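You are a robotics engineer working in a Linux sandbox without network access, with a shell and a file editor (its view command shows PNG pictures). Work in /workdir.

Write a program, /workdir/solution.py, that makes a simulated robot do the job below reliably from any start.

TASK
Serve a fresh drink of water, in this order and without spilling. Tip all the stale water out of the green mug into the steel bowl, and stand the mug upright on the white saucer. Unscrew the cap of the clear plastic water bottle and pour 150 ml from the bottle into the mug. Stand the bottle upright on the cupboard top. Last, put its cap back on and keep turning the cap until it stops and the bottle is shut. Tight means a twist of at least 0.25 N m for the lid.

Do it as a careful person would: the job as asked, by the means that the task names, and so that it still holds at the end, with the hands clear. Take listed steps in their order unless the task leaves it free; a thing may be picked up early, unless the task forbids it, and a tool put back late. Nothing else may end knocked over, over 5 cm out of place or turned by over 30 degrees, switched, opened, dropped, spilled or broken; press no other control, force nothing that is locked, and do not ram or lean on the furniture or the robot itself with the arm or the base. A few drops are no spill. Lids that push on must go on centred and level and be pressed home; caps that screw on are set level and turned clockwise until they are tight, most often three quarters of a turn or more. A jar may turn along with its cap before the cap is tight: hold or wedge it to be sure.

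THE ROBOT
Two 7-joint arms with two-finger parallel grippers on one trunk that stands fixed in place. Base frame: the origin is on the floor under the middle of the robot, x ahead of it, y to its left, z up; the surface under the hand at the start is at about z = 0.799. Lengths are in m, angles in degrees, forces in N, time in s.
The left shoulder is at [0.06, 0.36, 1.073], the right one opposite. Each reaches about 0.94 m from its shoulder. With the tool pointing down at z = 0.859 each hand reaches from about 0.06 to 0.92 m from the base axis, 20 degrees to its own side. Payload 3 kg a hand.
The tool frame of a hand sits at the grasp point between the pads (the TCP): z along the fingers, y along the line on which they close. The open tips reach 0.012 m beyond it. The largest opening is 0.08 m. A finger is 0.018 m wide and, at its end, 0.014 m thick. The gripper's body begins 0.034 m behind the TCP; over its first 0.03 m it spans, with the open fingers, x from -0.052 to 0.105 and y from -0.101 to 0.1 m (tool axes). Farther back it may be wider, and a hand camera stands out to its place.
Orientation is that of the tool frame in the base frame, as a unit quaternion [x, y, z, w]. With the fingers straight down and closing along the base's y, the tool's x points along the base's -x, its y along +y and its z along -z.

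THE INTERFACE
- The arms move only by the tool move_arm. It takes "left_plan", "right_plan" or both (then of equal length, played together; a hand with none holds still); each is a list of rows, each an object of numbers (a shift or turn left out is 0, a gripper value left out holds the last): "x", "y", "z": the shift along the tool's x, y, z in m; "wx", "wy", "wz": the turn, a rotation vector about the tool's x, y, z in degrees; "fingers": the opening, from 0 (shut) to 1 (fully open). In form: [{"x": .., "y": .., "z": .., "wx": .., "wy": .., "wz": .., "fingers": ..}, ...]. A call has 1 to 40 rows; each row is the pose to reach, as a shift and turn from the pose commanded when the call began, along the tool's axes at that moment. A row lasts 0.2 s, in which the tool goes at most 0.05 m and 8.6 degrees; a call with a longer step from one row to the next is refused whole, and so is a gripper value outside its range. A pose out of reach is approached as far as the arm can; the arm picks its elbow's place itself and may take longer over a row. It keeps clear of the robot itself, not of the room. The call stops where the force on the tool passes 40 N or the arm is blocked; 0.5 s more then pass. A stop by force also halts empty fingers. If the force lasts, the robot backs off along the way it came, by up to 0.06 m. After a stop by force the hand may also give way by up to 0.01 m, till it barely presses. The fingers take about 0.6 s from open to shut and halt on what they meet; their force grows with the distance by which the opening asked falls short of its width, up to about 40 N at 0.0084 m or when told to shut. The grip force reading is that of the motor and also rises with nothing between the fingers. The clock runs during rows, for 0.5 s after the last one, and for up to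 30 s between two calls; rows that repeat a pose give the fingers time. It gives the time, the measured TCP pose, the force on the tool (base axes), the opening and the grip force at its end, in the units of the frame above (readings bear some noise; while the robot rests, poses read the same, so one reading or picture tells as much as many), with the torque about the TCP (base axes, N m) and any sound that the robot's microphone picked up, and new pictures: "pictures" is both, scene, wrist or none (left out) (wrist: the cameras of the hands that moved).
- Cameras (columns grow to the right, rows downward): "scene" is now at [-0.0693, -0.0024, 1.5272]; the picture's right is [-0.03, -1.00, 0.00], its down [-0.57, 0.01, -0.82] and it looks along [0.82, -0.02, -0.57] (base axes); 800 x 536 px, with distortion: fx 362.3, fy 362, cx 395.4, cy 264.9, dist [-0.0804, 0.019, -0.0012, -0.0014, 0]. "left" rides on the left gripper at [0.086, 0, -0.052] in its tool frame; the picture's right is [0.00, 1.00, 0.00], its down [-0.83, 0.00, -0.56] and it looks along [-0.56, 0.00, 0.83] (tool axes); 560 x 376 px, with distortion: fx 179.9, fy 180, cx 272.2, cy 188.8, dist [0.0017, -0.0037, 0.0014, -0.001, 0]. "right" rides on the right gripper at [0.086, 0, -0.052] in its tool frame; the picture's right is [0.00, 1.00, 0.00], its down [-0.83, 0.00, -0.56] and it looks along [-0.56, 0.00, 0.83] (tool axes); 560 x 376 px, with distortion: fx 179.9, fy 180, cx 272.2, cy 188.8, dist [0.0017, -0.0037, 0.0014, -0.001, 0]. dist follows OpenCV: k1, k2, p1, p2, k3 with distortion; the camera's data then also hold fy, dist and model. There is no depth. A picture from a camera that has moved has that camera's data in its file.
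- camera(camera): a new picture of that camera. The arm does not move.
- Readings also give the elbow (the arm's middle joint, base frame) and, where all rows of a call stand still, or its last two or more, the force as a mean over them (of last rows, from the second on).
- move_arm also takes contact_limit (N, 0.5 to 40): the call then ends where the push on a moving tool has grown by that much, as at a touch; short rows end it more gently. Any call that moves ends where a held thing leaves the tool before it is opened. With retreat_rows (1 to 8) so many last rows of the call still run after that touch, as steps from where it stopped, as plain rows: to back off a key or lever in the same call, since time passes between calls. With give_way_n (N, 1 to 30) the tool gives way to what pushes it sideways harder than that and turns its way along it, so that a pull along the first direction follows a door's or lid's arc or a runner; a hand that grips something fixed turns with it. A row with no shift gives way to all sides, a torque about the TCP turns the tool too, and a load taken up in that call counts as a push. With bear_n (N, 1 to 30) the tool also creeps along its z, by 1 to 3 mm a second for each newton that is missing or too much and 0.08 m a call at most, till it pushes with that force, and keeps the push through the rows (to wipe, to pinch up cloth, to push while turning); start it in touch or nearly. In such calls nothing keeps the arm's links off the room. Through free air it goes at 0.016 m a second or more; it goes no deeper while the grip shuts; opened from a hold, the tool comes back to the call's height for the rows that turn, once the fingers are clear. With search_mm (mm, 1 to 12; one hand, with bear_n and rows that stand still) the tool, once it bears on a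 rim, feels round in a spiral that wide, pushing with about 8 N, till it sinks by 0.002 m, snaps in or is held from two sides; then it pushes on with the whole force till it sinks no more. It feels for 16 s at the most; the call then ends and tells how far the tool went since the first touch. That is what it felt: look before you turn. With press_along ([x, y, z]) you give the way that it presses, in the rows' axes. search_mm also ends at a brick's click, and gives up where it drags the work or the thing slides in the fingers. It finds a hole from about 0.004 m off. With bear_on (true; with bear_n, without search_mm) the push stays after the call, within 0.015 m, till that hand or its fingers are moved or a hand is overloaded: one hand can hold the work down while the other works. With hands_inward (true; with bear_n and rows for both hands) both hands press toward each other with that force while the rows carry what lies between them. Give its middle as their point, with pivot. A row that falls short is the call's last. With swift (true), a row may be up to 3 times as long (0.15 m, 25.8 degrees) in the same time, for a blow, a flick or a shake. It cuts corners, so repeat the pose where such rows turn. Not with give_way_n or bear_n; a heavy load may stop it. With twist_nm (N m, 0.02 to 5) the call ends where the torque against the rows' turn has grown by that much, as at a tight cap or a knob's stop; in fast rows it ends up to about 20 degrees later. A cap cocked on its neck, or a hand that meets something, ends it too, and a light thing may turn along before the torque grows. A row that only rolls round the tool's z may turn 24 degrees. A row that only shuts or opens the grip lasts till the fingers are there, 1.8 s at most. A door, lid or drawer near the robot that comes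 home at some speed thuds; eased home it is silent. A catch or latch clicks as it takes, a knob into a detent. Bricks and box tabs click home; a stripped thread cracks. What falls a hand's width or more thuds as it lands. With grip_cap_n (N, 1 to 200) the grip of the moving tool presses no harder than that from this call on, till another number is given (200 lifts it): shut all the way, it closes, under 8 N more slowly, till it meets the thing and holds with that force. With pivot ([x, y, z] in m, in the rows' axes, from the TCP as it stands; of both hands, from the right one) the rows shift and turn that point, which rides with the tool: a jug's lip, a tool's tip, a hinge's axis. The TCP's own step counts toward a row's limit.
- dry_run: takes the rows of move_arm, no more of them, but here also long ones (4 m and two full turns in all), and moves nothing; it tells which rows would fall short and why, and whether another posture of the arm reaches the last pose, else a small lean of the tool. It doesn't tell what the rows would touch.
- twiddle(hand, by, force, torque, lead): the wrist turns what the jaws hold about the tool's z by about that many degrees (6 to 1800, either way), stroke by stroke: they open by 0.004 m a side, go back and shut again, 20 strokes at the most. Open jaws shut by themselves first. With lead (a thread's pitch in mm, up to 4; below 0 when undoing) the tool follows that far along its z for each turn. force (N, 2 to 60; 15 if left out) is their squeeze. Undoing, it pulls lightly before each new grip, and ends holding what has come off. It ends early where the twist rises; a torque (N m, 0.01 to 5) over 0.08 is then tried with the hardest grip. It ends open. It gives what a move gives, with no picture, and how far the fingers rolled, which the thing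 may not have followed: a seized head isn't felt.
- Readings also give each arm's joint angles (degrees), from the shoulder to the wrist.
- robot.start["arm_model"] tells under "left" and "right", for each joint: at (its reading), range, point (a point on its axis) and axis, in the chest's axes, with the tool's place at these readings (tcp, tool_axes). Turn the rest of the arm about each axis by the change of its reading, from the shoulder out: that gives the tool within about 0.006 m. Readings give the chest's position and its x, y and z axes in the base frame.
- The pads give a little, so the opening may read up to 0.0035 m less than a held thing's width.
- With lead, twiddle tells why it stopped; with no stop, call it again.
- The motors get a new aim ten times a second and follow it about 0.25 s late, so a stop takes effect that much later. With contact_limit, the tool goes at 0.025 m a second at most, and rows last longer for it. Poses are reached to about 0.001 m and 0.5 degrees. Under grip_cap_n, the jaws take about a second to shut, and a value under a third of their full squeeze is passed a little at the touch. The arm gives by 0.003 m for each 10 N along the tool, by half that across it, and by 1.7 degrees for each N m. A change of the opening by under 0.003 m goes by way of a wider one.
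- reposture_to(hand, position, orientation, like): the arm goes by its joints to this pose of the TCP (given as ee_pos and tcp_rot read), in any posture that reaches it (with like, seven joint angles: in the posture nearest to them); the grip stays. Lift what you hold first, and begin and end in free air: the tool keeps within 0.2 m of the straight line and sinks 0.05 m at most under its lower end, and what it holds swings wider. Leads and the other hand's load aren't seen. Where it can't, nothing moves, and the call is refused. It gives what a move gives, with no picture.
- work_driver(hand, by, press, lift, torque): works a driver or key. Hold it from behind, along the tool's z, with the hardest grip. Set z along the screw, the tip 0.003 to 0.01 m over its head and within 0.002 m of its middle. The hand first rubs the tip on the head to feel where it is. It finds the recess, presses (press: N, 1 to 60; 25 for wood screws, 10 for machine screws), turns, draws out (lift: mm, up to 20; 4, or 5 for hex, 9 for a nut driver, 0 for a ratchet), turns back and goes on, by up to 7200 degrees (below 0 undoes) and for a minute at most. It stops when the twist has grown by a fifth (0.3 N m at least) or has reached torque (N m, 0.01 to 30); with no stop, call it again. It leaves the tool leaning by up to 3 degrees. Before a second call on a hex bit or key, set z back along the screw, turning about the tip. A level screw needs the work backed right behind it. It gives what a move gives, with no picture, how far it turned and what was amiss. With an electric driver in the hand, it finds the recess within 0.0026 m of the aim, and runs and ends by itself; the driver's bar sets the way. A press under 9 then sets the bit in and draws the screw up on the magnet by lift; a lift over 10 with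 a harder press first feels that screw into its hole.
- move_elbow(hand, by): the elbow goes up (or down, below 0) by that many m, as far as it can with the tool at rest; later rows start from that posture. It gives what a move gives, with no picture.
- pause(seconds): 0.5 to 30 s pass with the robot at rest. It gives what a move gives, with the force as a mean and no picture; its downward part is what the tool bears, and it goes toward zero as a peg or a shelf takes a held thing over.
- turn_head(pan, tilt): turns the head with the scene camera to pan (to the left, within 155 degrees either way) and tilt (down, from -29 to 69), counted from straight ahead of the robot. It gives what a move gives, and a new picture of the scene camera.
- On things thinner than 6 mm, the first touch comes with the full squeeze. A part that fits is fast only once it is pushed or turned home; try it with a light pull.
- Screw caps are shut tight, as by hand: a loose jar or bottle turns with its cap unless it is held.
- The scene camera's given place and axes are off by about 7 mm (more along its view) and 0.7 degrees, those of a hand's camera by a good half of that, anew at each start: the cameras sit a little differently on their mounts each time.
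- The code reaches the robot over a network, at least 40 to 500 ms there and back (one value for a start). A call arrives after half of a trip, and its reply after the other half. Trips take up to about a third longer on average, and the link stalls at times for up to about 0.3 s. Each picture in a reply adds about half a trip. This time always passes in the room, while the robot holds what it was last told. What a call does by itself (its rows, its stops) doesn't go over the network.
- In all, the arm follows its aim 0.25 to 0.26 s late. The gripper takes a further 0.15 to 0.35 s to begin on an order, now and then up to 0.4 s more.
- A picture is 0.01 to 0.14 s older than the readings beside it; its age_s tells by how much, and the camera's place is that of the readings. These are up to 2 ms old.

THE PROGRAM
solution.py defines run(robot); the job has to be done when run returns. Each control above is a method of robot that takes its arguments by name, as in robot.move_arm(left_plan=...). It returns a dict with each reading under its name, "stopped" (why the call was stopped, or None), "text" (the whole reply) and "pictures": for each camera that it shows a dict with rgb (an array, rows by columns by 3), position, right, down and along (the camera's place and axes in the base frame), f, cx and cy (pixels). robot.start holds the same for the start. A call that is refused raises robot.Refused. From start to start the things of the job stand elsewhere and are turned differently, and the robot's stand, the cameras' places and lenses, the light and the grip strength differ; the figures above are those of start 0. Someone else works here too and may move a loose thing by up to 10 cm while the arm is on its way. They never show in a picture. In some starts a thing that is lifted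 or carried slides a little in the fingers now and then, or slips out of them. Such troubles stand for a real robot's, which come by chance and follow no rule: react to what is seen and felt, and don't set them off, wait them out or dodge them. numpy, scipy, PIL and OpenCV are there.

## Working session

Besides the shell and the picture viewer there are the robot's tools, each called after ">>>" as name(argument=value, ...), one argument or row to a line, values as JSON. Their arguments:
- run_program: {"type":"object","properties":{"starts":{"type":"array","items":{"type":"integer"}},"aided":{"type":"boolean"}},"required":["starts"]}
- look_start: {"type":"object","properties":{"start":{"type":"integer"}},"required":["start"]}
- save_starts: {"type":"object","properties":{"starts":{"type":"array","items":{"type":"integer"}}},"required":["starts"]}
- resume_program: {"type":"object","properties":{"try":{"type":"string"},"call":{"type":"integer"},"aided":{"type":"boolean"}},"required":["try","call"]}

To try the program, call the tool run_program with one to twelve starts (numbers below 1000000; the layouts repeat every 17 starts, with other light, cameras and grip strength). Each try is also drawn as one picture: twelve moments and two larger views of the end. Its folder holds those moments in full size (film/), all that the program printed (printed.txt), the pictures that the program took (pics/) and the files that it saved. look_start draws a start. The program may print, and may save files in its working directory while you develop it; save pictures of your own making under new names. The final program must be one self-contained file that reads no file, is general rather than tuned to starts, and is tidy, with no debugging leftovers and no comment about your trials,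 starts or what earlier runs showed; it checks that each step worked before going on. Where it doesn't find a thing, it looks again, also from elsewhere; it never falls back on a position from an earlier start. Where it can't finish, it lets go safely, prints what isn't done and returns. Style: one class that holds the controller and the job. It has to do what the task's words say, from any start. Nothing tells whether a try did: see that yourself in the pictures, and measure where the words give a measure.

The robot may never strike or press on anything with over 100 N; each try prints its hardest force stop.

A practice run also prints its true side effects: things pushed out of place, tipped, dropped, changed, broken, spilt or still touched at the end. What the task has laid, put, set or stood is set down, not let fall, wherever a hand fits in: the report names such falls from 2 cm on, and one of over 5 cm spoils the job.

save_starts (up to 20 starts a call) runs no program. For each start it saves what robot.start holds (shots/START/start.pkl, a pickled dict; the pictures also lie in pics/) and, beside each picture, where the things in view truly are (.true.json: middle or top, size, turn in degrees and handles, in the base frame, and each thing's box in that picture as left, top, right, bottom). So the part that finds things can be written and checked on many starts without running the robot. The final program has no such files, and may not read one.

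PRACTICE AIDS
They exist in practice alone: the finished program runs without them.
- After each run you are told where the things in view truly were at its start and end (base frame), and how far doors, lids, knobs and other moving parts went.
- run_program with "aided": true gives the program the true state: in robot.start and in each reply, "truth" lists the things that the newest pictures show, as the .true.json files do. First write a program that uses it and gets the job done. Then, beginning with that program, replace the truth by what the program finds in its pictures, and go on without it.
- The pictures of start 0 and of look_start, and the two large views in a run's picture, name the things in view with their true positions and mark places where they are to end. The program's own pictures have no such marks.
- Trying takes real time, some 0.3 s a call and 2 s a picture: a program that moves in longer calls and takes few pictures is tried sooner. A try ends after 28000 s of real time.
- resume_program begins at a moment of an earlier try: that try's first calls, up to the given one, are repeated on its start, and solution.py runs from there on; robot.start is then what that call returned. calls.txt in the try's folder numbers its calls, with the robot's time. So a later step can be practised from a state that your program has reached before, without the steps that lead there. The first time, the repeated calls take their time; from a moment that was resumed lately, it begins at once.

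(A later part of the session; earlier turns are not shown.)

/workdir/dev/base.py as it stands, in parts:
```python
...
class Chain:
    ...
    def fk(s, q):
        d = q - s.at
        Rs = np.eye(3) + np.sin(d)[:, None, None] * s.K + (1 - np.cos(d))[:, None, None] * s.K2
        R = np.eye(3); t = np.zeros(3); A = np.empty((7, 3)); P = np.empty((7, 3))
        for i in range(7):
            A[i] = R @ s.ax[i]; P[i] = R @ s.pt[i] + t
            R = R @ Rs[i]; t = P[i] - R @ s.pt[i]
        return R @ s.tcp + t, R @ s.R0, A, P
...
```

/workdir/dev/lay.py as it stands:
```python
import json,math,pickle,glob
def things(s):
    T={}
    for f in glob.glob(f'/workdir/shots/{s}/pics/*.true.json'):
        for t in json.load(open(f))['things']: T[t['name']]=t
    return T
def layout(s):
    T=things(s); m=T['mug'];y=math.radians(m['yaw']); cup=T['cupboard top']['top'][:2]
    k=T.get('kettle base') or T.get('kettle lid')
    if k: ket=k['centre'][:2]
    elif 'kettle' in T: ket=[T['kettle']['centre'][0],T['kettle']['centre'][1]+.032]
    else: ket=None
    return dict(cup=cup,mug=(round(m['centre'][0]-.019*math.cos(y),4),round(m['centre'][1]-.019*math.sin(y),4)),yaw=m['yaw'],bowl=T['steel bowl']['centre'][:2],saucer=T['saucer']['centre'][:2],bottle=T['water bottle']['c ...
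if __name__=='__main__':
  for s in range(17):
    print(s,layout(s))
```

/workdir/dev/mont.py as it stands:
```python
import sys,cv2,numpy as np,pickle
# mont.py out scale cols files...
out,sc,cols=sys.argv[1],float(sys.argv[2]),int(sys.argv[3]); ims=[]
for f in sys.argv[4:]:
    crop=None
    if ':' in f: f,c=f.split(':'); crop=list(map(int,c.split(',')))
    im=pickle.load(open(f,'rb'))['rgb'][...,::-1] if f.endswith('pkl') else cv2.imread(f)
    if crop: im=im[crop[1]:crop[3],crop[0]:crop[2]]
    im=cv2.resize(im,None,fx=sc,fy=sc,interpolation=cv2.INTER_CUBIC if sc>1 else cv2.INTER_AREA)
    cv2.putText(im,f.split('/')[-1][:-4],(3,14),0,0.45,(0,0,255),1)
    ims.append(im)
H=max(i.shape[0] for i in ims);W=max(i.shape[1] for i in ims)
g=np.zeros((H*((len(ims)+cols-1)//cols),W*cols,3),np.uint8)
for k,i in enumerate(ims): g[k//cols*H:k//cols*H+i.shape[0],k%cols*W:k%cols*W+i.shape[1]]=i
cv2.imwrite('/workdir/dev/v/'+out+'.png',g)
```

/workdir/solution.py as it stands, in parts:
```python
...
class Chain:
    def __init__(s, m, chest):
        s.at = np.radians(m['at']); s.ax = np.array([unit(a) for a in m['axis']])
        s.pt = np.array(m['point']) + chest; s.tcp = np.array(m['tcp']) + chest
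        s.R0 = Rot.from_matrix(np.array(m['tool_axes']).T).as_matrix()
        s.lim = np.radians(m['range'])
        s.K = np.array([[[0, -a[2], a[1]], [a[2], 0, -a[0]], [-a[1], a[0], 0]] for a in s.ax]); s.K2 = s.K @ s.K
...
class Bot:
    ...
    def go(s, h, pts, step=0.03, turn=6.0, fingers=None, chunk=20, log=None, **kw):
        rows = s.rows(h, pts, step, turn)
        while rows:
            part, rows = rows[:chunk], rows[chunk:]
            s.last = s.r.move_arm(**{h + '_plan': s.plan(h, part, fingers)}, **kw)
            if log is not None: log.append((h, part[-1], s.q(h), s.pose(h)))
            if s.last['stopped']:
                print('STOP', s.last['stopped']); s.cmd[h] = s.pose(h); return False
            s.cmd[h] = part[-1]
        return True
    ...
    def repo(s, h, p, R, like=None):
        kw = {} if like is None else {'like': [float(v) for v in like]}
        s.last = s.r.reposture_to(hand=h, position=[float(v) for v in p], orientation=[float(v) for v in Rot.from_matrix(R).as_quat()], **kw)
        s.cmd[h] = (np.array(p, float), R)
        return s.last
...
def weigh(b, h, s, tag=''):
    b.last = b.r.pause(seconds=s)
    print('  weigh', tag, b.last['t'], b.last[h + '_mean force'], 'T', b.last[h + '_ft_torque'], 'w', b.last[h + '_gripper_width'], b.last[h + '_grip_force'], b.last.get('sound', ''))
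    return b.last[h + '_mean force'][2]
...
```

```bash
cd /workdir/dev; cat e2.py; cat e3.py; cat ../runs/003_start1/printed.txt | cut -c1-260
```

```text
def pour_mug(b, h, T, o, yaw0, sign, lipz=0.93):
    # o: mug base centre at present; yaw0: approach yaw
    p, R = b.cmd[h]
    bowl = np.array(T['steel bowl']['centre'])
    a = side(yaw0)[:, 2]; d = -sign * np.cross(UP, a)
    lip = o + 0.095 * UP + 0.038 * d
    rel = p - lip
    dy = 8 - yaw0
    def at(t, z): 
        Q = rot(UP, dy) @ rot(a, sign * t)
        return (np.array([bowl[0], bowl[1], z]) - 0.02 * rot(UP, dy) @ (a + d) + Q @ rel, Q @ R)
    b.go(h, [(p + 0.09 * UP, R), at(0, 1.0)], step=0.015, turn=3); b.show(h, 'over bowl')
    for t in (30, 50, 60, 70, 80, 90, 100, 115):
        b.go(h, [at(t, max(lipz, 1.0 - t * 0.001))], step=0.01, turn=3); weigh(b, h, 3, t); print(b.q(h))
        if t in (70, 115): tru(b, ['mug'], 'scene', 'pour%d' % t); b.snap(h, 'pourw%d' % t)
    b.go(h, [at(t, max(lipz, 1.0 - t * 0.001)) for t in (90, 60, 30, 0)], step=0.02, turn=8)
    weigh(b, h, 10, 'empty'); tru(b, ['mug'], h, 'empty')

def run(robot):
    b = Bot(robot); T = truth(robot.start)
    np.set_printoptions(precision=4, suppress=True, linewidth=200)
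    o, hd, yaw = mug_axis(T)
    likeR = [30, 10, -10, 150, -140, 80, 20]
    if yaw == 166:
        R = side(yaw - 180, 0); p = o + 0.053 * hd + 0.076 * UP
        b.repo('right', p - 0.1 * R[:, 2] + 0.12 * UP, R, likeR); b.show('right', 'repo')
        b.go('right', [(p - 0.06 * R[:, 2], R)], fingers=0.6); b.snap('right', 'pre')
        b.go('right', [(p, R)], step=0.01); b.show('right', 'at')
        b.grip('right', 0); b.show('right', 'gripped'); tru(b, ['mug'], 'right', 'gripped')
        b.go('right', [(p + 0.03 * UP, R)], step=0.005); weigh(b, 'right', 10, 'full'); tru(b, ['mug'], 'right', 'lifted')
        pour_mug(b, 'right', T, o + 0.03 * UP, yaw - 180, -1)
        s = np.array(T['saucer']['centre']); s[2] = 0.8
        b.go('right', [(p - o + s + 0.09 * UP, R), (p - o + s + 0.025 * UP, R)]); 
        b.go('right', [(p - o + s - 0.005 * UP, R)], step=0.002, contact_limit=3); b.show('right', 'down')
        b.grip('right', 0.6); b.go('right', [(b.cmd['right'][0] - 0.06 * R[:, 2], R)]); tru(b, ['mug'], 'right', 'placed')
    elif yaw == 14:
        R = side(0, 0); p = o - 0.007 * R[:, 2] + 0.06 * UP
        b.repo('right', p - 0.1 * R[:, 2] + 0.14 * UP, R, likeR); b.show('right', 'repo')
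        b.go('right', [(p - 0.06 * R[:, 2], R)]); b.snap('right', 'pre'); b.show('right', 'pre')
        b.go('right', [(p, R)], step=0.005, contact_limit=3); b.show('right', 'at');  tru(b, ['mug'], 'right', 'at')
        b.grip('right', 0); b.show('right', 'gripped'); tru(b, ['mug'], 'right', 'gripped')
        b.go('right', [(p + 0.03 * UP, R)], step=0.005); weigh(b, 'right', 10, 'full'); tru(b, ['mug'], 'right', 'lifted')
        pour_mug(b, 'right', T, o + 0.03 * UP, 0, -1, 0.95)
        b.go('right', [(p + 0.09 * UP, R), (p + 0.015 * UP, R)]); 
        b.go('right', [(p - 0.005 * UP, R)], step=0.002, contact_limit=3); b.show('right', 'down')
        b.grip('right', 1); b.go('right', [(b.cmd['right'][0] - 0.06 * R[:, 2], R)]); tru(b, ['mug'], 'right', 'placed')
    else:
        R = down(0); p = o + np.array([0, 0.037, 0.075])
        b.go('right', [(p + 0.1 * UP, R)], fingers=0.45); b.go('right', [(p, R)], step=0.01); b.grip('right', 0); b.show('right', 'gripped'); tru(b, ['mug'], 'right', 'gripped')
        b.go('right', [(p + 0.03 * UP, R)], step=0.005); weigh(b, 'right', 10, 'full'); tru(b, ['mug'], 'right', 'lifted')
        s = np.array(T['saucer']['centre']); s[2] = 0.8
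        b.go('right', [(p - o + s + 0.04 * UP, R), (p - o + s + 0.02 * UP, R)], step=0.015)
        b.go('right', [(p - o + s - 0.005 * UP, R)], step=0.002, contact_limit=3); b.show('right', 'down')
        b.grip('right', 0.45); b.go('right', [(b.cmd['right'][0] + 0.2 * UP, R)]); tru(b, ['mug'], 'right', 'placed')
        bo = np.array(T['lid']['centre']); bo[2] = 0.8
        R = side(-35); p = bo + 0.075 * UP
        b.repo('left', p - 0.13 * R[:, 2] + 0.1 * UP, R, [-45, 40, 40, 135, 130, 65, -10])
        b.go('left', [(p - 0.07 * R[:, 2], R)]); b.go('left', [(p, R)], step=0.01); b.grip('left', 0); b.show('left', 'gripped')
        b.go('left', [(p + 0.02 * UP, R)], step=0.005); weigh(b, 'left', 10, 'bottle'); tru(b, ['water bottle'], 'left', 'blifted')
        s = np.array([0.64, 0.08, 0.8]); p = s + 0.075 * UP; R = side(-45)
        b.go('left', [(p + 0.02 * UP, R), (p + 0.01 * UP, R)]); b.go('left', [(p - 0.005 * UP, R)], step=0.002, contact_limit=3); b.show('left', 'down')
        T2 = tru(b, ['water bottle', 'lid'], 'scene', 'bdown'); c = np.array(T2['lid']['centre'])
        Rr = down(45)
        b.go('right', [(c + 0.1 * UP, Rr)], fingers=0.6); b.go('right', [(c + 0.03 * UP, Rr)]); b.snap('right', 'overcap')
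        b.go('right', [(c + 0.005 * UP, Rr)], step=0.005); b.grip('right', 0); b.show('right', 'cap'); b.snap('right', 'oncap')
        for k in range(2):
            r = robot.twiddle(hand='right', by=-720, force=40, lead=-3, torque=2); b.last = r; print(r['text']); b.cmd['right'] = b.pose('right')
            tru(b, ['water bottle', 'lid'], 'right', 'tw%d' % k)
            if r['right_grip_force'] > 5: break
        p2, R2 = b.cmd['right']
        b.go('right', [(p2 + 0.03 * UP, R2)], step=0.003); b.show('right', 'capup'); tru(b, ['water bottle', 'lid'], 'right', 'capup'); b.snap('scene', 'capups')
def run(robot):
    robot.start = robot.pause(seconds=0.5)
    b = Bot(robot)
    np.set_printoptions(precision=4, suppress=True, linewidth=200)
    T = tru(b, ['mug', 'water bottle'], 'scene', 's0')
    o, hd, yaw = mug_axis(T)
    capP, capR = b.cmd['right']
    b.go('right', [(capP + 0.08 * UP, capR)])
    b.go('right', [((0.62, -0.2, 1.14), down(90))], turn=8); b.show('right')
    Rv = down(90) 
    b.go('right', [((o[0], o[1] - 0.08, 1.12), Rv)], turn=8); b.show('right'); b.snap('right', 'v0')
    p0, R0 = b.cmd['left']; base = np.array([0.637, 0.08, 0.8])
    b.go('left', [(p0 + 0.03 * UP, R0)], step=0.005); w0 = weigh(b, 'left', 20, 'full'); T = tru(b, ['water bottle'], 'left', 'lifted')
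    gh = b.cmd['left'][0][2] - T['water bottle']['foot_top_z'][0]; print('grip height', gh)
    yawp = -75; a = side(yawp)[:, 2]; d = np.cross(UP, a)
    def at(t, z):
        R = side(yawp, 0, -t); lip = np.array([o[0], o[1], z]) - 0.012 * d
        return lip - (0.213 - gh) * R[:, 0] + 0.011 * R[:, 1], R
    b.go('left', [((0.53, 0.05, 0.92), R0), at(20, 1.12), at(40, 1.03), at(55, 0.97)], step=0.015, turn=3); b.show('left')
    for t in (60, 64, 68, 72, 75, 78, 80, 82):
        b.go('left', [at(t, 0.945 if t > 60 else 0.955)], step=0.005, turn=1)
        if t in (72, 78): tru(b, ['water bottle'], 'right', 'p%d' % t)
        w = weigh(b, 'left', 5, t); print('ml', (w - w0) / 9.81e-3, b.q('left'))
        if (w - w0) / 9.81e-3 > 135: break
    for k in range(2): print('ml', (weigh(b, 'left', 8, t) - w0) / 9.81e-3)
    tru(b, ['water bottle'], 'scene', 'pend'); b.snap('left', 'pendl')
    b.go('left', [at(55, 0.97), at(40, 1.03), at(20, 1.12), ((0.53, 0.05, 0.92), R0), (p0 + 0.03 * UP, R0)], step=0.02, turn=4)
    print('ml', (weigh(b, 'left', 20, 'after') - w0) / 9.81e-3); b.snap('right', 'v1'); b.snap('left', 'l1')
    b.go('left', [(p0 - 0.005 * UP, R0)], step=0.004, contact_limit=3); b.show('left', 'down')
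    b.grip('left', 1); b.go('left', [((p0[0], p0[1], 0.87), R0)]); b.grip('left', 0); b.show('left', 'regrip')
    T = tru(b, ['water bottle', 'lid'], 'scene', 's1'); c = np.array(T['water bottle']['centre']); c[2] = 1.06
    b.go('right', [((0.62, -0.1, 1.14), down(90)), (c + 0.05 * UP, down(135)), (c, down(135))], turn=8); b.show('right'); tru(b, ['lid'], 'right', 'over')
    b.go('right', [(c - 0.025 * UP, down(135))]); tru(b, ['lid'], 'right', 'over2')
    b.go('right', [(c - 0.05 * UP, down(135))], step=0.002, contact_limit=4); b.show('right', 'touch'); tru(b, ['lid'], 'right', 'touch')
    for k in range(2):
        r = robot.twiddle(hand='right', by=720, force=30, lead=3, torque=0.5); b.last = r; print(r['text'][-300:]); b.cmd['right'] = b.pose('right'); b.show('right'); b.show('left')
        tru(b, ['water bottle', 'lid'], 'right', 'tw%d' % k)
    b.grip('right', 0)
    for k in range(2):
        p, R = b.cmd['right']
        b.go('right', [(p, R @ rot(UP, 25))], turn=1.5, twist_nm=0.45); b.show('right', 'twist'); b.show('left'); tru(b, ['water bottle', 'lid'], 'right', 'tw')
gripped right t 6.5 p [0.6332 0.0572 0.8756] err [ 0.1 -0.4  0.6] 0.49 q [29.4, 41.4, 8.3, 87.2, -7.4, 52.2, 40.3] F [-0.5, -1.5, 1.1] T [-0.28, -0.03, 0.01] w 0.0058 40.8
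  TRUE gripped {'name': 'mug', 'centre': [0.626, 0.004, 0.848], 'yaw': -112.0, 'tilt': 1, 'foot_top_z': [0.799, 0.896], 'handles': [[0.606, -0.045, 0.855]]}
  weigh full 19.1 [0.02, 0.01, -3.73] T [0.16, -0.01, 0.03] w 0.0057 41.1 
  TRUE lifted {'name': 'mug', 'centre': [0.627, 0.004, 0.876], 'yaw': -112.0, 'tilt': 2, 'foot_top_z': [0.826, 0.925], 'handles': [[0.607, -0.046, 0.882]]}
STOP stopped in row 8 (right hand): the force on the tool changed by as much as was asked; the commanded pose now lies on the row's line, as far along as the tool got
down right t 25.0 p [ 0.6919 -0.1215  0.8832] err [0. 0. 0.] 0.0 q [15.5, 34.8, 5.9, 97.4, -4.6, 48.1, 23.5] F [0.0, -0.4, -3.0] T [0.08, -0.03, 0.01] w 0.0057 41.4
  TRUE placed {'name': 'mug', 'centre': [0.685, -0.172, 0.854], 'yaw': -113.0, 'tilt': 0, 'foot_top_z': [0.806, 0.901], 'handles': [[0.664, -0.222, 0.862]]}
gripped left t 37.1 p [0.6264 0.2601 0.8753] err [0.4 0.1 0.3] 0.13 q [-0.5, 27.2, -0.7, 139.0, 143.3, 79.0, 8.5] F [-1.1, -1.0, 0.0] T [-0.03, 0.02, -0.03] w 0.06 40.6
  weigh bottle 50.1 [-0.11, 0.06, -4.24] T [0.0, 0.03, 0.01] w 0.06 40.9 
  TRUE blifted {'name': 'water bottle', 'centre': [0.625, 0.259, 0.911], 'yaw': -1.0, 'tilt': 1, 'foot_top_z': [0.804, 1.018]}
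STOP stopped in row 2 (left hand): the force on the tool changed by as much as was asked; the commanded pose now lies on the row's line, as far along as the tool got
down left t 53.4 p [0.6382 0.0797 0.8908] err [0. 0. 0.] 0.0 q [10.7, 30.5, 7.9, 128.5, 150.6, 69.8, 6.5] F [0.1, 0.8, -0.2] T [-0.03, -0.17, -0.01] w 0.06 40.2
  TRUE bdown {'name': 'water bottle', 'centre': [0.638, 0.081, 0.907], 'yaw': -11.0, 'tilt': 0, 'foot_top_z': [0.8, 1.013]}
  TRUE bdown {'name': 'lid', 'centre': [0.638, 0.081, 1.01], 'yaw': -11.0, 'tilt': 0, 'foot_top_z': [1.004, 1.017]}
cap right t 60.6 p [0.6385 0.0812 1.0175] err [0.5 0.2 2.5] 0.03 q [25.8, 36.6, 16.2, 74.8, -10.1, 70.0, -2.6] F [-0.3, -0.1, 0.2] T [0.02, 0.0, -0.01] w 0.0305 40.7
t: 83.9
left_ee_pos: [0.6379, 0.0802, 0.8913]
left_tcp_rot: [0.652, -0.272, 0.655, 0.269]
left_contact_force: [0.4, 0.2, -4.1]
left_ft_torque: [-0.02, 0.04, -0.04]
left_gripper_width: 0.06
left_grip_force: 40.0
left_joint angles: [10.7, 30.3, 7.9, 128.5, 150.6, 69.4, 6.5]
left_elbow: [0.2835, 0.3073, 1.3039]
right_ee_pos: [0.6384, 0.0797, 1.0255]
right_tcp_rot: [0.843, 0.538, 0.0, -0.001]
right_contact_force: [-0.5, -0.7, 0.0]
right_ft_torque: [-0.01, -0.01, 0.01]
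right_gripper_width: 0.0305
right_grip_force: 40.7
right_joint angles: [7.1, 43.5, 45.2, 73.3, -30.3, 75.2, -193.3]
right_elbow: [0.3072, -0.272, 1.2622]
chest position: [0.0001, 0.0001, 1.0729]
chest axes: [[1.0, 0.0, -0.0001], [0.0, 1.0, 0.0], [0.0001, 0.0, 1.0]]
head pan, tilt: [3.9, 31.6]
fingers rolled: -380.0
strokes: 3
stopped: it has come off its thread and is still held
  TRUE tw0 {'name': 'water bottle', 'centre': [0.637, 0.081, 0.907], 'yaw': -11.0, 'tilt': 0, 'foot_top_z': [0.8, 1.013]}
  TRUE tw0 {'name': 'lid', 'centre': [0.638, 0.08, 1.018], 'yaw': 9.0, 'tilt': 0, 'foot_top_z': [1.011, 1.025]}
capup right t 86.8 p [0.6374 0.0787 1.0558] err [-1.  -1.   0.3] 0.0 q [7.5, 42.3, 45.8, 70.7, -29.4, 78.7, -194.0] F [0.2, -0.4, -1.0] T [0.0, 0.01, -0.05] w 0.0305 40.8
  TRUE capup {'name': 'water bottle', 'centre': [0.637, 0.08, 0.907], 'yaw': -11.0, 'tilt': 0, 'foot_top_z': [0.8, 1.013]}
  TRUE capup {'name': 'lid', 'centre': [0.637, 0.079, 1.048], 'yaw': 9.0, 'tilt': 0, 'foot_top_z': [1.042, 1.055]}
```

```bash
cd /workdir/dev; cat > k2.py <<'E'
import pickle,numpy as np
from base import *
np.set_printoptions(precision=1,suppress=True,linewidth=200)
S=pickle.load(open('../shots/0/start.pkl','rb'))
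C={h:Chain(S['arm_model'][h],np.array(S['chest position'])) for h in('left','right')}
log=pickle.load(open('../runs/002_start0/log.pkl','rb'))
def tr(c,q,p1,R1,W):
    p0,R0,_,_=c.fk(q); rv=Rot.from_matrix(R0.T@R1).as_rotvec()
    for k in range(1,11):
        p=p0+(p1-p0)*k/10; R=R0@Rot.from_rotvec(rv*k/10).as_matrix()
        for _ in range(4):
            pp,RR,A,P=c.fk(q)
            e=np.r_[p-pp,Rot.from_matrix(R@RR.T).as_rotvec()]
            J=np.vstack([np.cross(A,pp-P).T,A.T])
            q=q+W*(J.T@np.linalg.solve((J*W)@J.T+1e-6*np.eye(6),e))
    return q
for a,b in zip(log[:-1],log[1:]):
    if a[0]!=b[0]: continue
    q=tr(C[a[0]],np.radians(a[2]),b[3][0],b[3][1],np.ones(7))
    print(a[0],b[2],np.degrees(q)-b[2])
E
python3 k2.py
```

```text
right [17.8 19.4  5.3 99.8 -2.  61.  23.8] [ 0.1 -0.1 -0.1  0.   0.  -0.1 -0.1]
right [18.  23.2  5.2 97.3 -2.3 59.6 23.9] [-0.   0.1 -0.  -0.  -0.   0.  -0. ]
right [22.8 22.7  7.2 88.3 -3.  69.2 30.6] [ 0.   0.  -0.1 -0.  -0.   0.   0. ]
right [25.4 24.   8.2 81.5 -3.5 74.8 33.8] [ 0.  -0.1 -0.1  0.  -0.1 -0.   0. ]
right [28.7 30.4  8.8 79.  -4.7 71.1 37.9] [ 0.   0.  -0.  -0.1 -0.1 -0.   0.1]
right [ 28.5  38.4   4.6  64.9 -11.8  64.4  35.7] [-0.1  0.   0.  -0.1 -0.1  0.1 -0.1]
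right [22.7 18.   5.6 91.7 -6.7 62.  30.5] [-0.1 -0.1  0.1  0.1  0.  -0.1  0. ]
right [ 18.6   2.2   4.3 107.9  -1.9  66.   23.6] [ 0.1  0.  -0.1 -0.  -0.  -0.1  0. ]
right [ 16.1  -8.5   1.8 116.6   0.4  71.4  17.5] [ 0.2  0.  -0.2  0.   0.1 -0.  -0. ]
left [ 11.   12.6   7.2 105.4  -1.8  62.2  18.9] [ 0.1  0.  -0.  -0.  -0.1  0.  -0.1]
left [11.   9.5  7.3 94.8 -1.2 75.7 18.4] [-0.1  0.1  0.  -0.  -0.1  0.1 -0. ]
left [  9.2  -9.9   5.9 118.1   1.1  71.6  14.6] [ 0.1  0.1 -0.1 -0.1  0.  -0.   0.1]
left [  8.7 -19.1   4.7 127.5   1.7  71.5  12.6] [ 0.1 -0.  -0.1 -0.  -0.  -0.   0. ]
left [ 11.2 -10.5  -6.9 165.7 152.   67.5  10. ] [ 7.5 -0.3 -8.  -0.1 -0.5 -0.7 -1.1]
left [ 11.    2.4  -7.2 163.6 152.9  77.8   6.4] [ 0.  -0.  -0.1 -0.  -0.  -0.   0. ]
left [ 10.7   8.8  -7.2 162.  153.1  82.4   4.9] [ 0.   0.  -0.1  0.  -0.   0.1  0.1]
left [ 12.2  18.6  -4.6 152.4 157.5  82.3   4.6] [ 0.2  0.  -0.2 -0.  -0.   0.1  0.1]
left [ 12.7  23.1  -3.5 147.2 159.1  81.6   4.5] [ 0.2  0.  -0.1  0.   0.1 -0.   0.1]
left [ 10.7  19.5  -5.2 155.9 155.7  86.4   3.3] [ 0.4  0.1 -0.3 -0.1  0.1 -0.   0.1]
left [  9.4  18.   -6.5 159.9 153.1  89.    2.6] [ 0.2  0.  -0.2 -0.  -0.  -0.   0.1]
left [  9.6   4.6  -6.3 163.6 152.8  79.6   5.7] [ 0.3  0.1 -0.2 -0.1  0.1  0.1  0.1]
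left [ 10.1  -8.6  -5.5 165.4 152.5  68.9   9.6] [ 0.1  0.  -0.1 -0.   0.1 -0.1 -0. ]
left [ 10.5 -20.3  -4.6 165.3 151.4  57.8  14.3] [ 0.   0.1 -0.  -0.  -0.   0.1 -0. ]
left [ 11.3 -29.9  -3.5 163.6 149.5  47.3  19.7] [-0.   0.1 -0.  -0.1 -0.  -0.1  0.1]
left [  5.4 -30.2   2.6 164.  149.4  48.7  -7.5] [-0.   0.   0.   0.   0.1  0.  -0.1]
left [  2.4 -30.3   5.7 164.2 149.3  49.5 -20.9] [ 0.1  0.  -0.1 -0.  -0.   0.1 -0.1]
left [ -3.4 -31.1  12.  164.6 149.8  50.8 -48.4] [-0.1 -0.   0.1 -0.1 -0.1 -0.1  0.1]
left [ -6.4 -31.4  15.1 164.8 150.   51.8 -62. ] [ 0.  -0.   0.   0.  -0.   0.1 -0. ]
left [-12.2 -32.5  21.4 165.2 150.2  53.6 -88.9] [-0.1  0.   0.1 -0.   0.  -0.   0.1]
left [ -5.5 -31.5  14.4 164.6 150.   51.2 -59.8] [-0.1  0.   0.2  0.  -0.   0.1 -0. ]
left [  0.8 -30.7   7.8 164.2 149.9  49.2 -31. ] [ 0.   0.  -0.  -0.  -0.1  0.  -0. ]
left [  7.1 -30.4   1.1 164.  150.2  47.9  -2.3] [ 0.   0.   0.  -0.1 -0.  -0.   0.1]
left [ 11.8 -30.2  -4.1 163.7 149.5  47.1  19.7] [ 0.1 -0.  -0.1 -0.  -0.  -0.   0. ]
left [ 17.8 -30.5 -10.2 163.3 149.7  45.1  46.9] [ 0.1 -0.  -0.2 -0.1 -0.1  0.1  0. ]
left [ 20.8 -30.8 -13.4 163.1 150.   44.5  60.1] [ 0.  -0.  -0.  -0.  -0.1 -0.1 -0. ]
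left [ 27.1 -31.6 -20.1 162.7 150.2  42.8  87. ] [ 0.1 -0.  -0.2 -0.   0.1 -0.1 -0. ]
left [ 30.3 -32.1 -23.4 162.5 150.7  42.1  99.8] [ 0.2  0.  -0.2 -0.1 -0.1 -0.1  0.1]
left [ 23.5 -31.  -16.3 162.9 150.2  43.8  73.3] [ 0.2  0.  -0.1 -0.  -0.1 -0.   0.1]
left [ 17.2 -30.3  -9.7 163.4 150.1  45.9  46.6] [ 0.1  0.  -0.1 -0.  -0.   0.  -0.1]
left [ 11.1 -30.2  -3.2 163.6 149.7  46.8  19.9] [ 0.1  0.  -0.1  0.  -0.2  0.  -0. ]
left [ 12.8 -21.2   0.1 154.8 155.8  46.   17.4] [-0.1  0.  -0.1  0.  -0.   0.1 -0.1]
left [ 13.8 -12.6   2.5 145.1 160.1  44.2  15.2] [ 0.  -0.  -0.1 -0.  -0.2 -0.1  0.1]
left [ 14.7  -4.8   4.3 135.2 163.4  41.5  13. ] [ 0.1 -0.  -0.1  0.1  0.1  0.1 -0. ]
left [-72.4 -17.1  90.8 128.8 163.5  43.7  29.5] [ 87.8  18.  -85.7  -1.3   0.9  -4.4 -17.4]
left [-77.1 -20.2  95.5 126.1 163.8  43.2  32.4] [-0.5  1.2  0.6 -0.2  0.  -0.3 -1.2]
left [-81.7 -22.5  99.8 123.  164.   42.5  34.5] [ 0.  -0.  -0.1  0.  -0.1  0.   0.1]
left [-89.4 -24.9 107.2 117.1 163.7  40.7  36.7] [ 1.4 -1.9 -1.8  0.1 -0.1  0.5  2. ]
left [-66.5  -8.3  87.  128.1 156.5  42.4  26.2] [ 0.2  2.   0.1 -0.3  0.1 -0.8 -2. ]
left [-45.3 -22.7  63.3 140.6 149.5  53.   41.6] [-0.2  0.1  0.2 -0.  -0.2  0.1  0. ]
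left [-37.2 -32.6  53.1 151.7 143.1  63.3  48.9] [ 0.1  0.1 -0.2 -0.  -0.1  0.1  0. ]
left [-31.4 -41.7  44.7 161.3 136.6  71.7  54.3] [ 0.   0.3 -0.  -0.  -0.2  0.1 -0.2]
left [-27.2 -50.8  36.3 170.  128.   79.9  58.6] [-0.1  0.   0.2  0.   0.2  0.  -0. ]
left [-22.7 -54.   29.2 173.8 122.1  81.1  59.2] [-3.1 -1.6  3.   0.2  1.4  2.5  1.4]
left [ 20.9 -54.5 -10.1 173.7 121.   40.6  41.6] [-41.6  -8.3  40.    4.4   7.7  30.4  21.3]
left [ 25.6 -60.  -14.7 173.7 135.2  27.1  28. ] [-9.1  0.7  9.6  1.6 -2.   5.9  8.8]
left [ 21.2 -62.8 -13.4 173.9 150.8  22.   15.3] [-3.8  0.3  5.   0.8 -2.1  1.9  6.2]
left [ 11.5 -63.   -6.8 173.7 163.7  20.6   9. ] [-0.2  0.   0.4  0.  -0.2  0.1  0.5]
left [ 11.6 -63.1  -6.8 173.8 163.7  20.6   9. ] [-0.1  0.   0.  -0.  -0.   0.1 -0. ]
left [  5.3 -62.5   0.9 173.6 162.8  21.2  16.7] [ 4.2  0.1 -6.3 -0.6  3.4 -1.2 -8.7]
```

```bash
cd /workdir/dev
python3 mont.py c1 1.0 3 ../runs/003_start11/{pre,at,lifted}.pkl ../runs/003_start1/{overcap,capup,blifted}.pkl ../runs/004_start1/{v0,p72,over}.pkl
```

```text
(no output)
```

View /workdir/dev/v/c1.png

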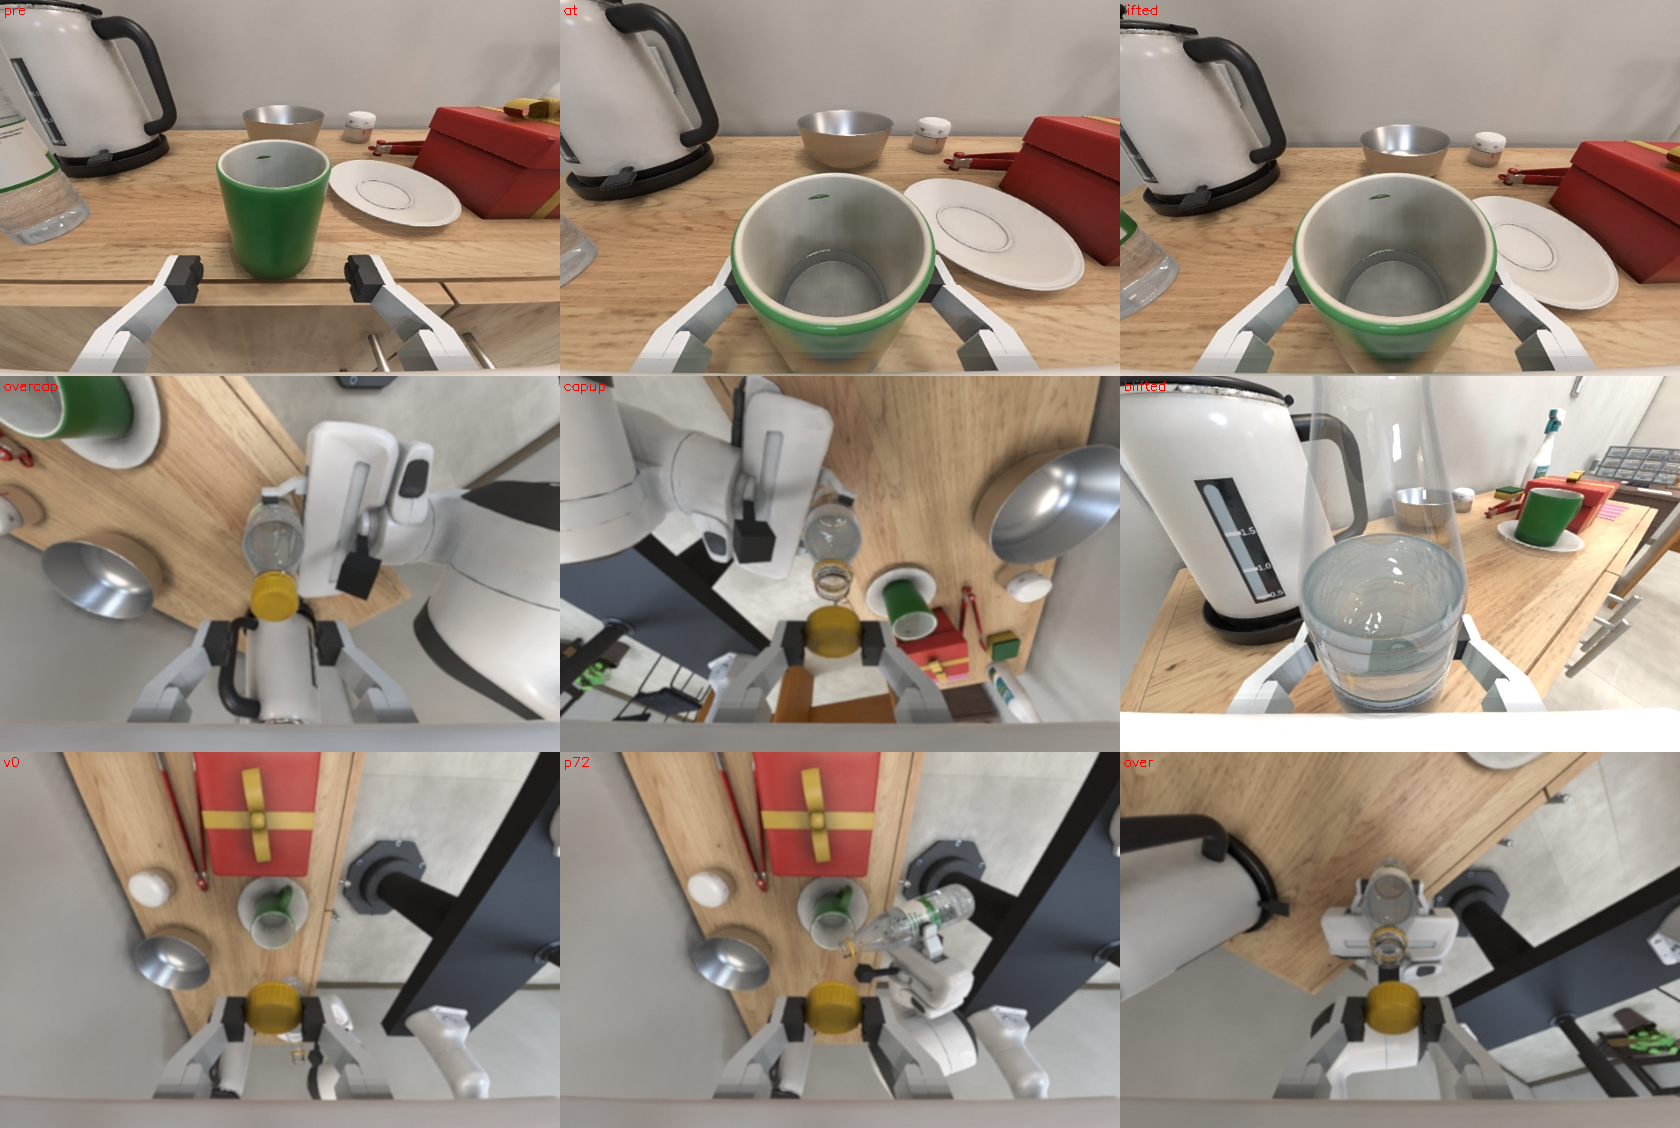

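```bash
cd /workdir/dev; cat > job.py <<'E'
"""Serve a fresh drink of water with a two-armed robot."""
import itertools
import math
from types import SimpleNamespace

import cv2
import numpy as np
from scipy.spatial.transform import Rotation

TABLE = 0.80                # height of the cupboard top
HIGH = 1.15                 # a tool this high is clear of all that stands there
ROW_TIME = 0.2
NEWTON_PER_ML = 0.00981
DRINK_ML = 150
ATTEMPTS = 8
OTHER = {'left': 'right', 'right': 'left'}
OUTWARD = {'left': 1, 'right': -1}

# Things as upright cylinders: offset along the heading, radius, height.
SHAPES = {
    'mug': [(0, 0.040, 0.095), (0.052, 0.012, 0.087), (0.066, 0.012, 0.087)],
    'bottle': [(0, 0.033, 0.15), (0, 0.024, 0.18), (0, 0.017, 0.216)],
    'bowl': [(0, 0.082, 0.071)],
    'saucer': [(0, 0.075, 0.02)],
    'kettle': [(0, 0.115, 0.05), (0, 0.085, 0.24), (0.09, 0.022, 0.205), (0.12, 0.022, 0.205)],
}
LIPS = {'mug': (0.039, 0.095), 'bottle': (0.012, 0.213)}    # radius, height
CAP_HEIGHT = 0.209          # middle of the cap above the bottle's foot
ML_PER_DEGREE = 21          # what the bottle gives for each further degree of tilt

# Carried things and the hand as spheres: x, y, z, radius.
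RING = [(math.cos(a), math.sin(a)) for a in np.arange(10) * math.pi / 5]
LOADS = {
    'mug': [(0, 0, 0.039, 0.039), (0, 0, 0.056, 0.039)]
    + [(0.06, 0, z, 0.016) for z in (0.03, 0.05, 0.07)]
    + [(0.038 * c, 0.038 * s, z, 0.002) for c, s in RING for z in (0.002, 0.093)],
    'bottle': [(0, 0, z, 0.032) for z in (0.032, 0.06, 0.09, 0.12)]
    + [(0, 0, 0.15, 0.025), (0, 0, 0.175, 0.019), (0, 0, 0.198, 0.015)]
    + [(0.03 * c, 0.03 * s, 0.002, 0.002) for c, s in RING],
}
HAND = (
    [(0, y, -0.064, 0.03) for y in np.linspace(-0.072, 0.072, 7)]
    + [(x, y, -0.048, 0.015) for x in (-0.008, 0.008) for y in (-0.088, 0.088)]
    + [(-0.032, 0, -0.05, 0.02), (-0.032, 0, -0.075, 0.02)]
    + [(0.09, 0, -0.06, 0.03), (0.05, 0, -0.075, 0.02)]
    + [(0, 0, z, 0.046) for z in (-0.125, -0.16, -0.2, -0.24)]
    + [(0, y, -0.125, 0.028) for y in (-0.065, 0.065)]
)
FINGER = [(0.007, 0.003, 0.010), (0.011, -0.014, 0.012), (0.016, -0.028, 0.013)]


def shift(x=0.0, y=0.0, z=0.0):
    pose = np.eye(4)
    pose[:3, 3] = x, y, z
    return pose


def turn(axis, degrees):
    pose = np.eye(4)
    pose[:3, :3] = Rotation.from_euler(axis, degrees, degrees=True).as_matrix()
    return pose


def frame(place):
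    """Upright frames for places: x, y, height above the cupboard top, heading."""
    place = np.asarray(place, float)
    angle = np.radians(place[..., 3])
    poses = np.zeros(place.shape[:-1] + (4, 4))
    poses[..., 0, 0] = poses[..., 1, 1] = np.cos(angle)
    poses[..., 1, 0] = np.sin(angle)
    poses[..., 0, 1] = -np.sin(angle)
    poses[..., 2, 2] = poses[..., 3, 3] = 1
    poses[..., :3, 3] = place[..., :3] + (0, 0, TABLE)
    return poses


def toward(degrees):
    return np.stack([np.cos(np.radians(degrees)), np.sin(np.radians(degrees))], -1)


def bearing(vector):
    return np.degrees(np.arctan2(vector[..., 1], vector[..., 0]))


def wrap(degrees):
    return (degrees + 180) % 360 - 180


SIDEWAYS = turn('y', 90) @ turn('z', 180)       # fingers ahead, camera on top
DOWNWARD = turn('y', 180)                       # fingers down, camera behind
MUG_GRIP = shift(-0.007, 0, 0.07) @ turn('y', 3) @ SIDEWAYS
BOTTLE_GRIP = shift(-0.001, 0, 0.07) @ SIDEWAYS
CAP_GRIP = shift(0, 0, CAP_HEIGHT + 0.007) @ DOWNWARD


class Waiter:
    """Sees, plans, moves, and does the job with that.

    A step that does not work raises RuntimeError; the job then frees the
    hands, looks again and goes on from what it finds.
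    """

    def __init__(self, robot):
        self.robot = robot
        self.readings = dict(robot.start)
        self.arms = {hand: self.arm_model(hand) for hand in OTHER}
        self.holds = {hand: self.hold(DOWNWARD) for hand in OTHER}
        self.places = {}        # thing: x, y, height of its foot, heading
        self.fixtures = []      # further obstacles, the cupboard first
        self.front = None       # x of the cupboard's front edge
        self.random = np.random.default_rng(0)
        self.mug_emptied = False
        self.poured = 0.0
        self.shut = True
        self.init_sight()

    # ------------------------------------------------------------ kinematics

    def arm_model(self, hand):
        model = self.robot.start['arm_model'][hand]
        chest = np.array(self.robot.start['chest position'])
        axes = np.array(model['axis']) / np.linalg.norm(model['axis'], axis=1)[:, None]
        cross = np.cross(np.eye(3), axes[:, None])
        tool = shift(*(chest + model['tcp']))
        tool[:3, :3] = Rotation.from_matrix(np.transpose(model['tool_axes'])).as_matrix()
        low, high = np.radians(model['range']).T
        return SimpleNamespace(zero=np.radians(model['at']), axes=axes, cross=cross, tool=tool,
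                               points=chest + model['point'], low=low, high=high)

    def shoulder(self, hand):
        return self.arms[hand].points[0, :2]

    def forward(self, hand, joints):
        """Tool poses, joint axes and joint places for many postures at once."""
        arm = self.arms[hand]
        angle = (joints - arm.zero)[..., None, None]
        turns = np.eye(3) + np.sin(angle) * arm.cross + (1 - np.cos(angle)) * (arm.cross @ arm.cross)
        links = np.tile(np.eye(4), (len(joints), 7, 1, 1))
        links[..., :3, :3] = turns
        links[..., :3, 3] = arm.points - (turns @ arm.points[..., None])[..., 0]
        for k in range(1, 7):
            links[:, k] = links[:, k - 1] @ links[:, k]
        axes = (links[..., :3, :3] @ arm.axes[..., None])[..., 0]
        points = (links[..., :3, :3] @ arm.points[..., None])[..., 0] + links[..., :3, 3]
        return links[:, 6] @ arm.tool, axes, points

    def solve(self, hand, pose, joints, rounds):
        """Least joint motion to a pose, as the arm does it; also which postures got there."""
        arm = self.arms[hand]
        for _ in range(rounds):
            tools, axes, points = self.forward(hand, joints)
            twist = tools[:, :3, :3] @ pose[:3, :3].T
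            spin = (twist - twist.swapaxes(1, 2))[:, (1, 2, 0), (2, 0, 1)]
            error = np.hstack([pose[:3, 3] - tools[:, :3, 3], 0.15 * spin])
            size = np.linalg.norm(error, axis=1) + (np.trace(twist, axis1=1, axis2=2) < 1) * 0.1
            if size.max() < 0.001:
                break
            jacobian = np.concatenate([np.cross(axes, tools[:, None, :3, 3] - points), 0.3 * axes], 2)
            damping = (1e-5 + 0.1 * size ** 2)[:, None, None] * np.eye(6)
            step = jacobian @ np.linalg.solve(jacobian.swapaxes(1, 2) @ jacobian + damping, error[..., None])
            joints = np.clip(joints + step[..., 0], arm.low, arm.high)
        return joints, size < 0.002

    def arm_spheres(self, hand, joints):
        _, axes, points = self.forward(hand, joints)
        elbow, wrist, plate = points[:, 3], points[:, 4], -OUTWARD[hand] * axes[:, 5]
        forearm = [wrist + share * (elbow - wrist) for share in (0, 0.25, 0.5, 0.75, 1)]
        centres = forearm + [wrist + 0.075 * plate, forearm[1] + 0.06 * plate, (wrist + points[:, 6]) / 2]
        return np.stack(centres, 1), np.array([0.06, 0.06, 0.06, 0.065, 0.085, 0.055, 0.045, 0.05])

    # ------------------------------------------------------------- clearance

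    @staticmethod
    def hold(grip, opening=0.08, name=None, heading=0.0):
        """How a hand stands to a frame, and the thing in that frame that it carries, if any."""
        fingers = [(0, side * (opening / 2 + y), z, r) for y, z, r in FINGER for side in (-1, 1)]
        load = None
        if name:
            load = np.array(LOADS[name])
            seen = np.linalg.inv(grip) @ turn('z', heading)
            load[:, :3] = load[:, :3] @ seen[:3, :3].T + seen[:3, 3]
        return SimpleNamespace(grip=grip, opening=opening, name=name, heading=heading,
                               spheres=np.array(HAND + fingers), load=load)

    def blocks(self, ignore=()):
        """Obstacles as rounded boxes: x, y, half length, half width, rounding, top."""
        blocks = list(self.fixtures)
        for name, (x, y, foot, heading) in self.places.items():
            if name in SHAPES and name not in ignore:
                blocks += [(*((x, y) + offset * toward(heading)), 0, 0, radius, TABLE + foot + height)
                           for offset, radius, height in SHAPES[name]]
        return np.array(blocks)

    @staticmethod
    def centres(poses, spheres):
        return spheres[:, :3] @ poses[..., :3, :3].swapaxes(-1, -2) + poses[..., None, :3, 3]

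    @staticmethod
    def gap(centres, radii, blocks):
        x, y, z = (centres[..., None, k] for k in range(3))
        beside = np.hypot(np.maximum(np.abs(x - blocks[:, 0]) - blocks[:, 2], 0),
                          np.maximum(np.abs(y - blocks[:, 1]) - blocks[:, 3], 0)) - blocks[:, 4]
        above = z - blocks[:, 5]
        apart = np.hypot(np.maximum(beside, 0), np.maximum(above, 0)) + np.minimum(np.maximum(beside, above), 0)
        return (apart.min(-1) - radii).min(-1)

    def clearance(self, poses, hold, ignore=()):
        """Free space round the hand and its load at each tool pose. The load may stand."""
        blocks = self.blocks((*ignore, hold.name))
        blocks[0, 5] -= 0.01
        gap = self.gap(self.centres(poses, hold.spheres), hold.spheres[:, 3], blocks)
        if hold.name:
            blocks[0, 5] -= 0.02
            gap = np.minimum(gap, self.gap(self.centres(poses, hold.load), hold.load[:, 3], blocks))
        return gap

    @staticmethod
    def crowding(gap):
        return (np.maximum(0.03 - gap, 0) / 0.03) ** 2

    def strain(self, hand, poses, joints, ignore=()):
        """For each starting posture, how hard the arm finds a path; infinite if it cannot follow."""
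        arm, other, blocks = self.arms[hand], OTHER[hand], self.blocks(ignore)
        links, link_radii = self.arm_spheres(other, self.joints(other))
        spheres = self.holds[other].spheres
        others = np.vstack([links[0], self.centres(self.pose(other), spheres)])
        other_radii = np.r_[link_radii, spheres[:, 3]]
        costs, alive = np.full(len(joints), np.inf), np.arange(len(joints))
        worst = np.zeros(len(joints))
        for pose in self.spread(poses, 0.04, 12):
            joints, reached = self.solve(hand, pose, joints, 8)
            centres, radii = self.arm_spheres(hand, joints)
            apart = np.linalg.norm(centres[:, :, None] - others, axis=-1) - other_radii - radii[:, None]
            gap = np.minimum(self.gap(centres, radii, blocks), apart.min((1, 2)) - 0.01)
            margin = np.degrees(np.minimum(joints - arm.low, arm.high - joints).min(1))
            elbow = centres[:, 4] - arm.points[0]
            awkward = 3 * np.maximum(0.2 - elbow[:, 2], 0) + 3 * np.maximum(-OUTWARD[hand] * elbow[:, 1] - 0.1, 0)
            worst = np.maximum(worst, np.maximum(1 - margin / 15, 0) ** 2 + 2 * self.crowding(gap) + awkward)
            keep = reached & (gap > 0)
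            joints, alive, worst = joints[keep], alive[keep], worst[keep]
            if not len(alive):
                break
        costs[alive] = worst
        return costs

    def best_posture(self, hand, poses, ignore=()):
        """The posture at the first pose from which the whole path is easiest, or None."""
        arm, now = self.arms[hand], self.joints(hand)
        seeds = self.random.uniform(arm.low, arm.high, (90, 7))
        seeds[:, :3] = np.radians(self.random.uniform((-60, 0, -80), (60, 70, 80), (90, 3)))
        joints, reached = self.solve(hand, poses[0], np.vstack([now, seeds]), 40)
        joints = joints[reached]
        if not len(joints):
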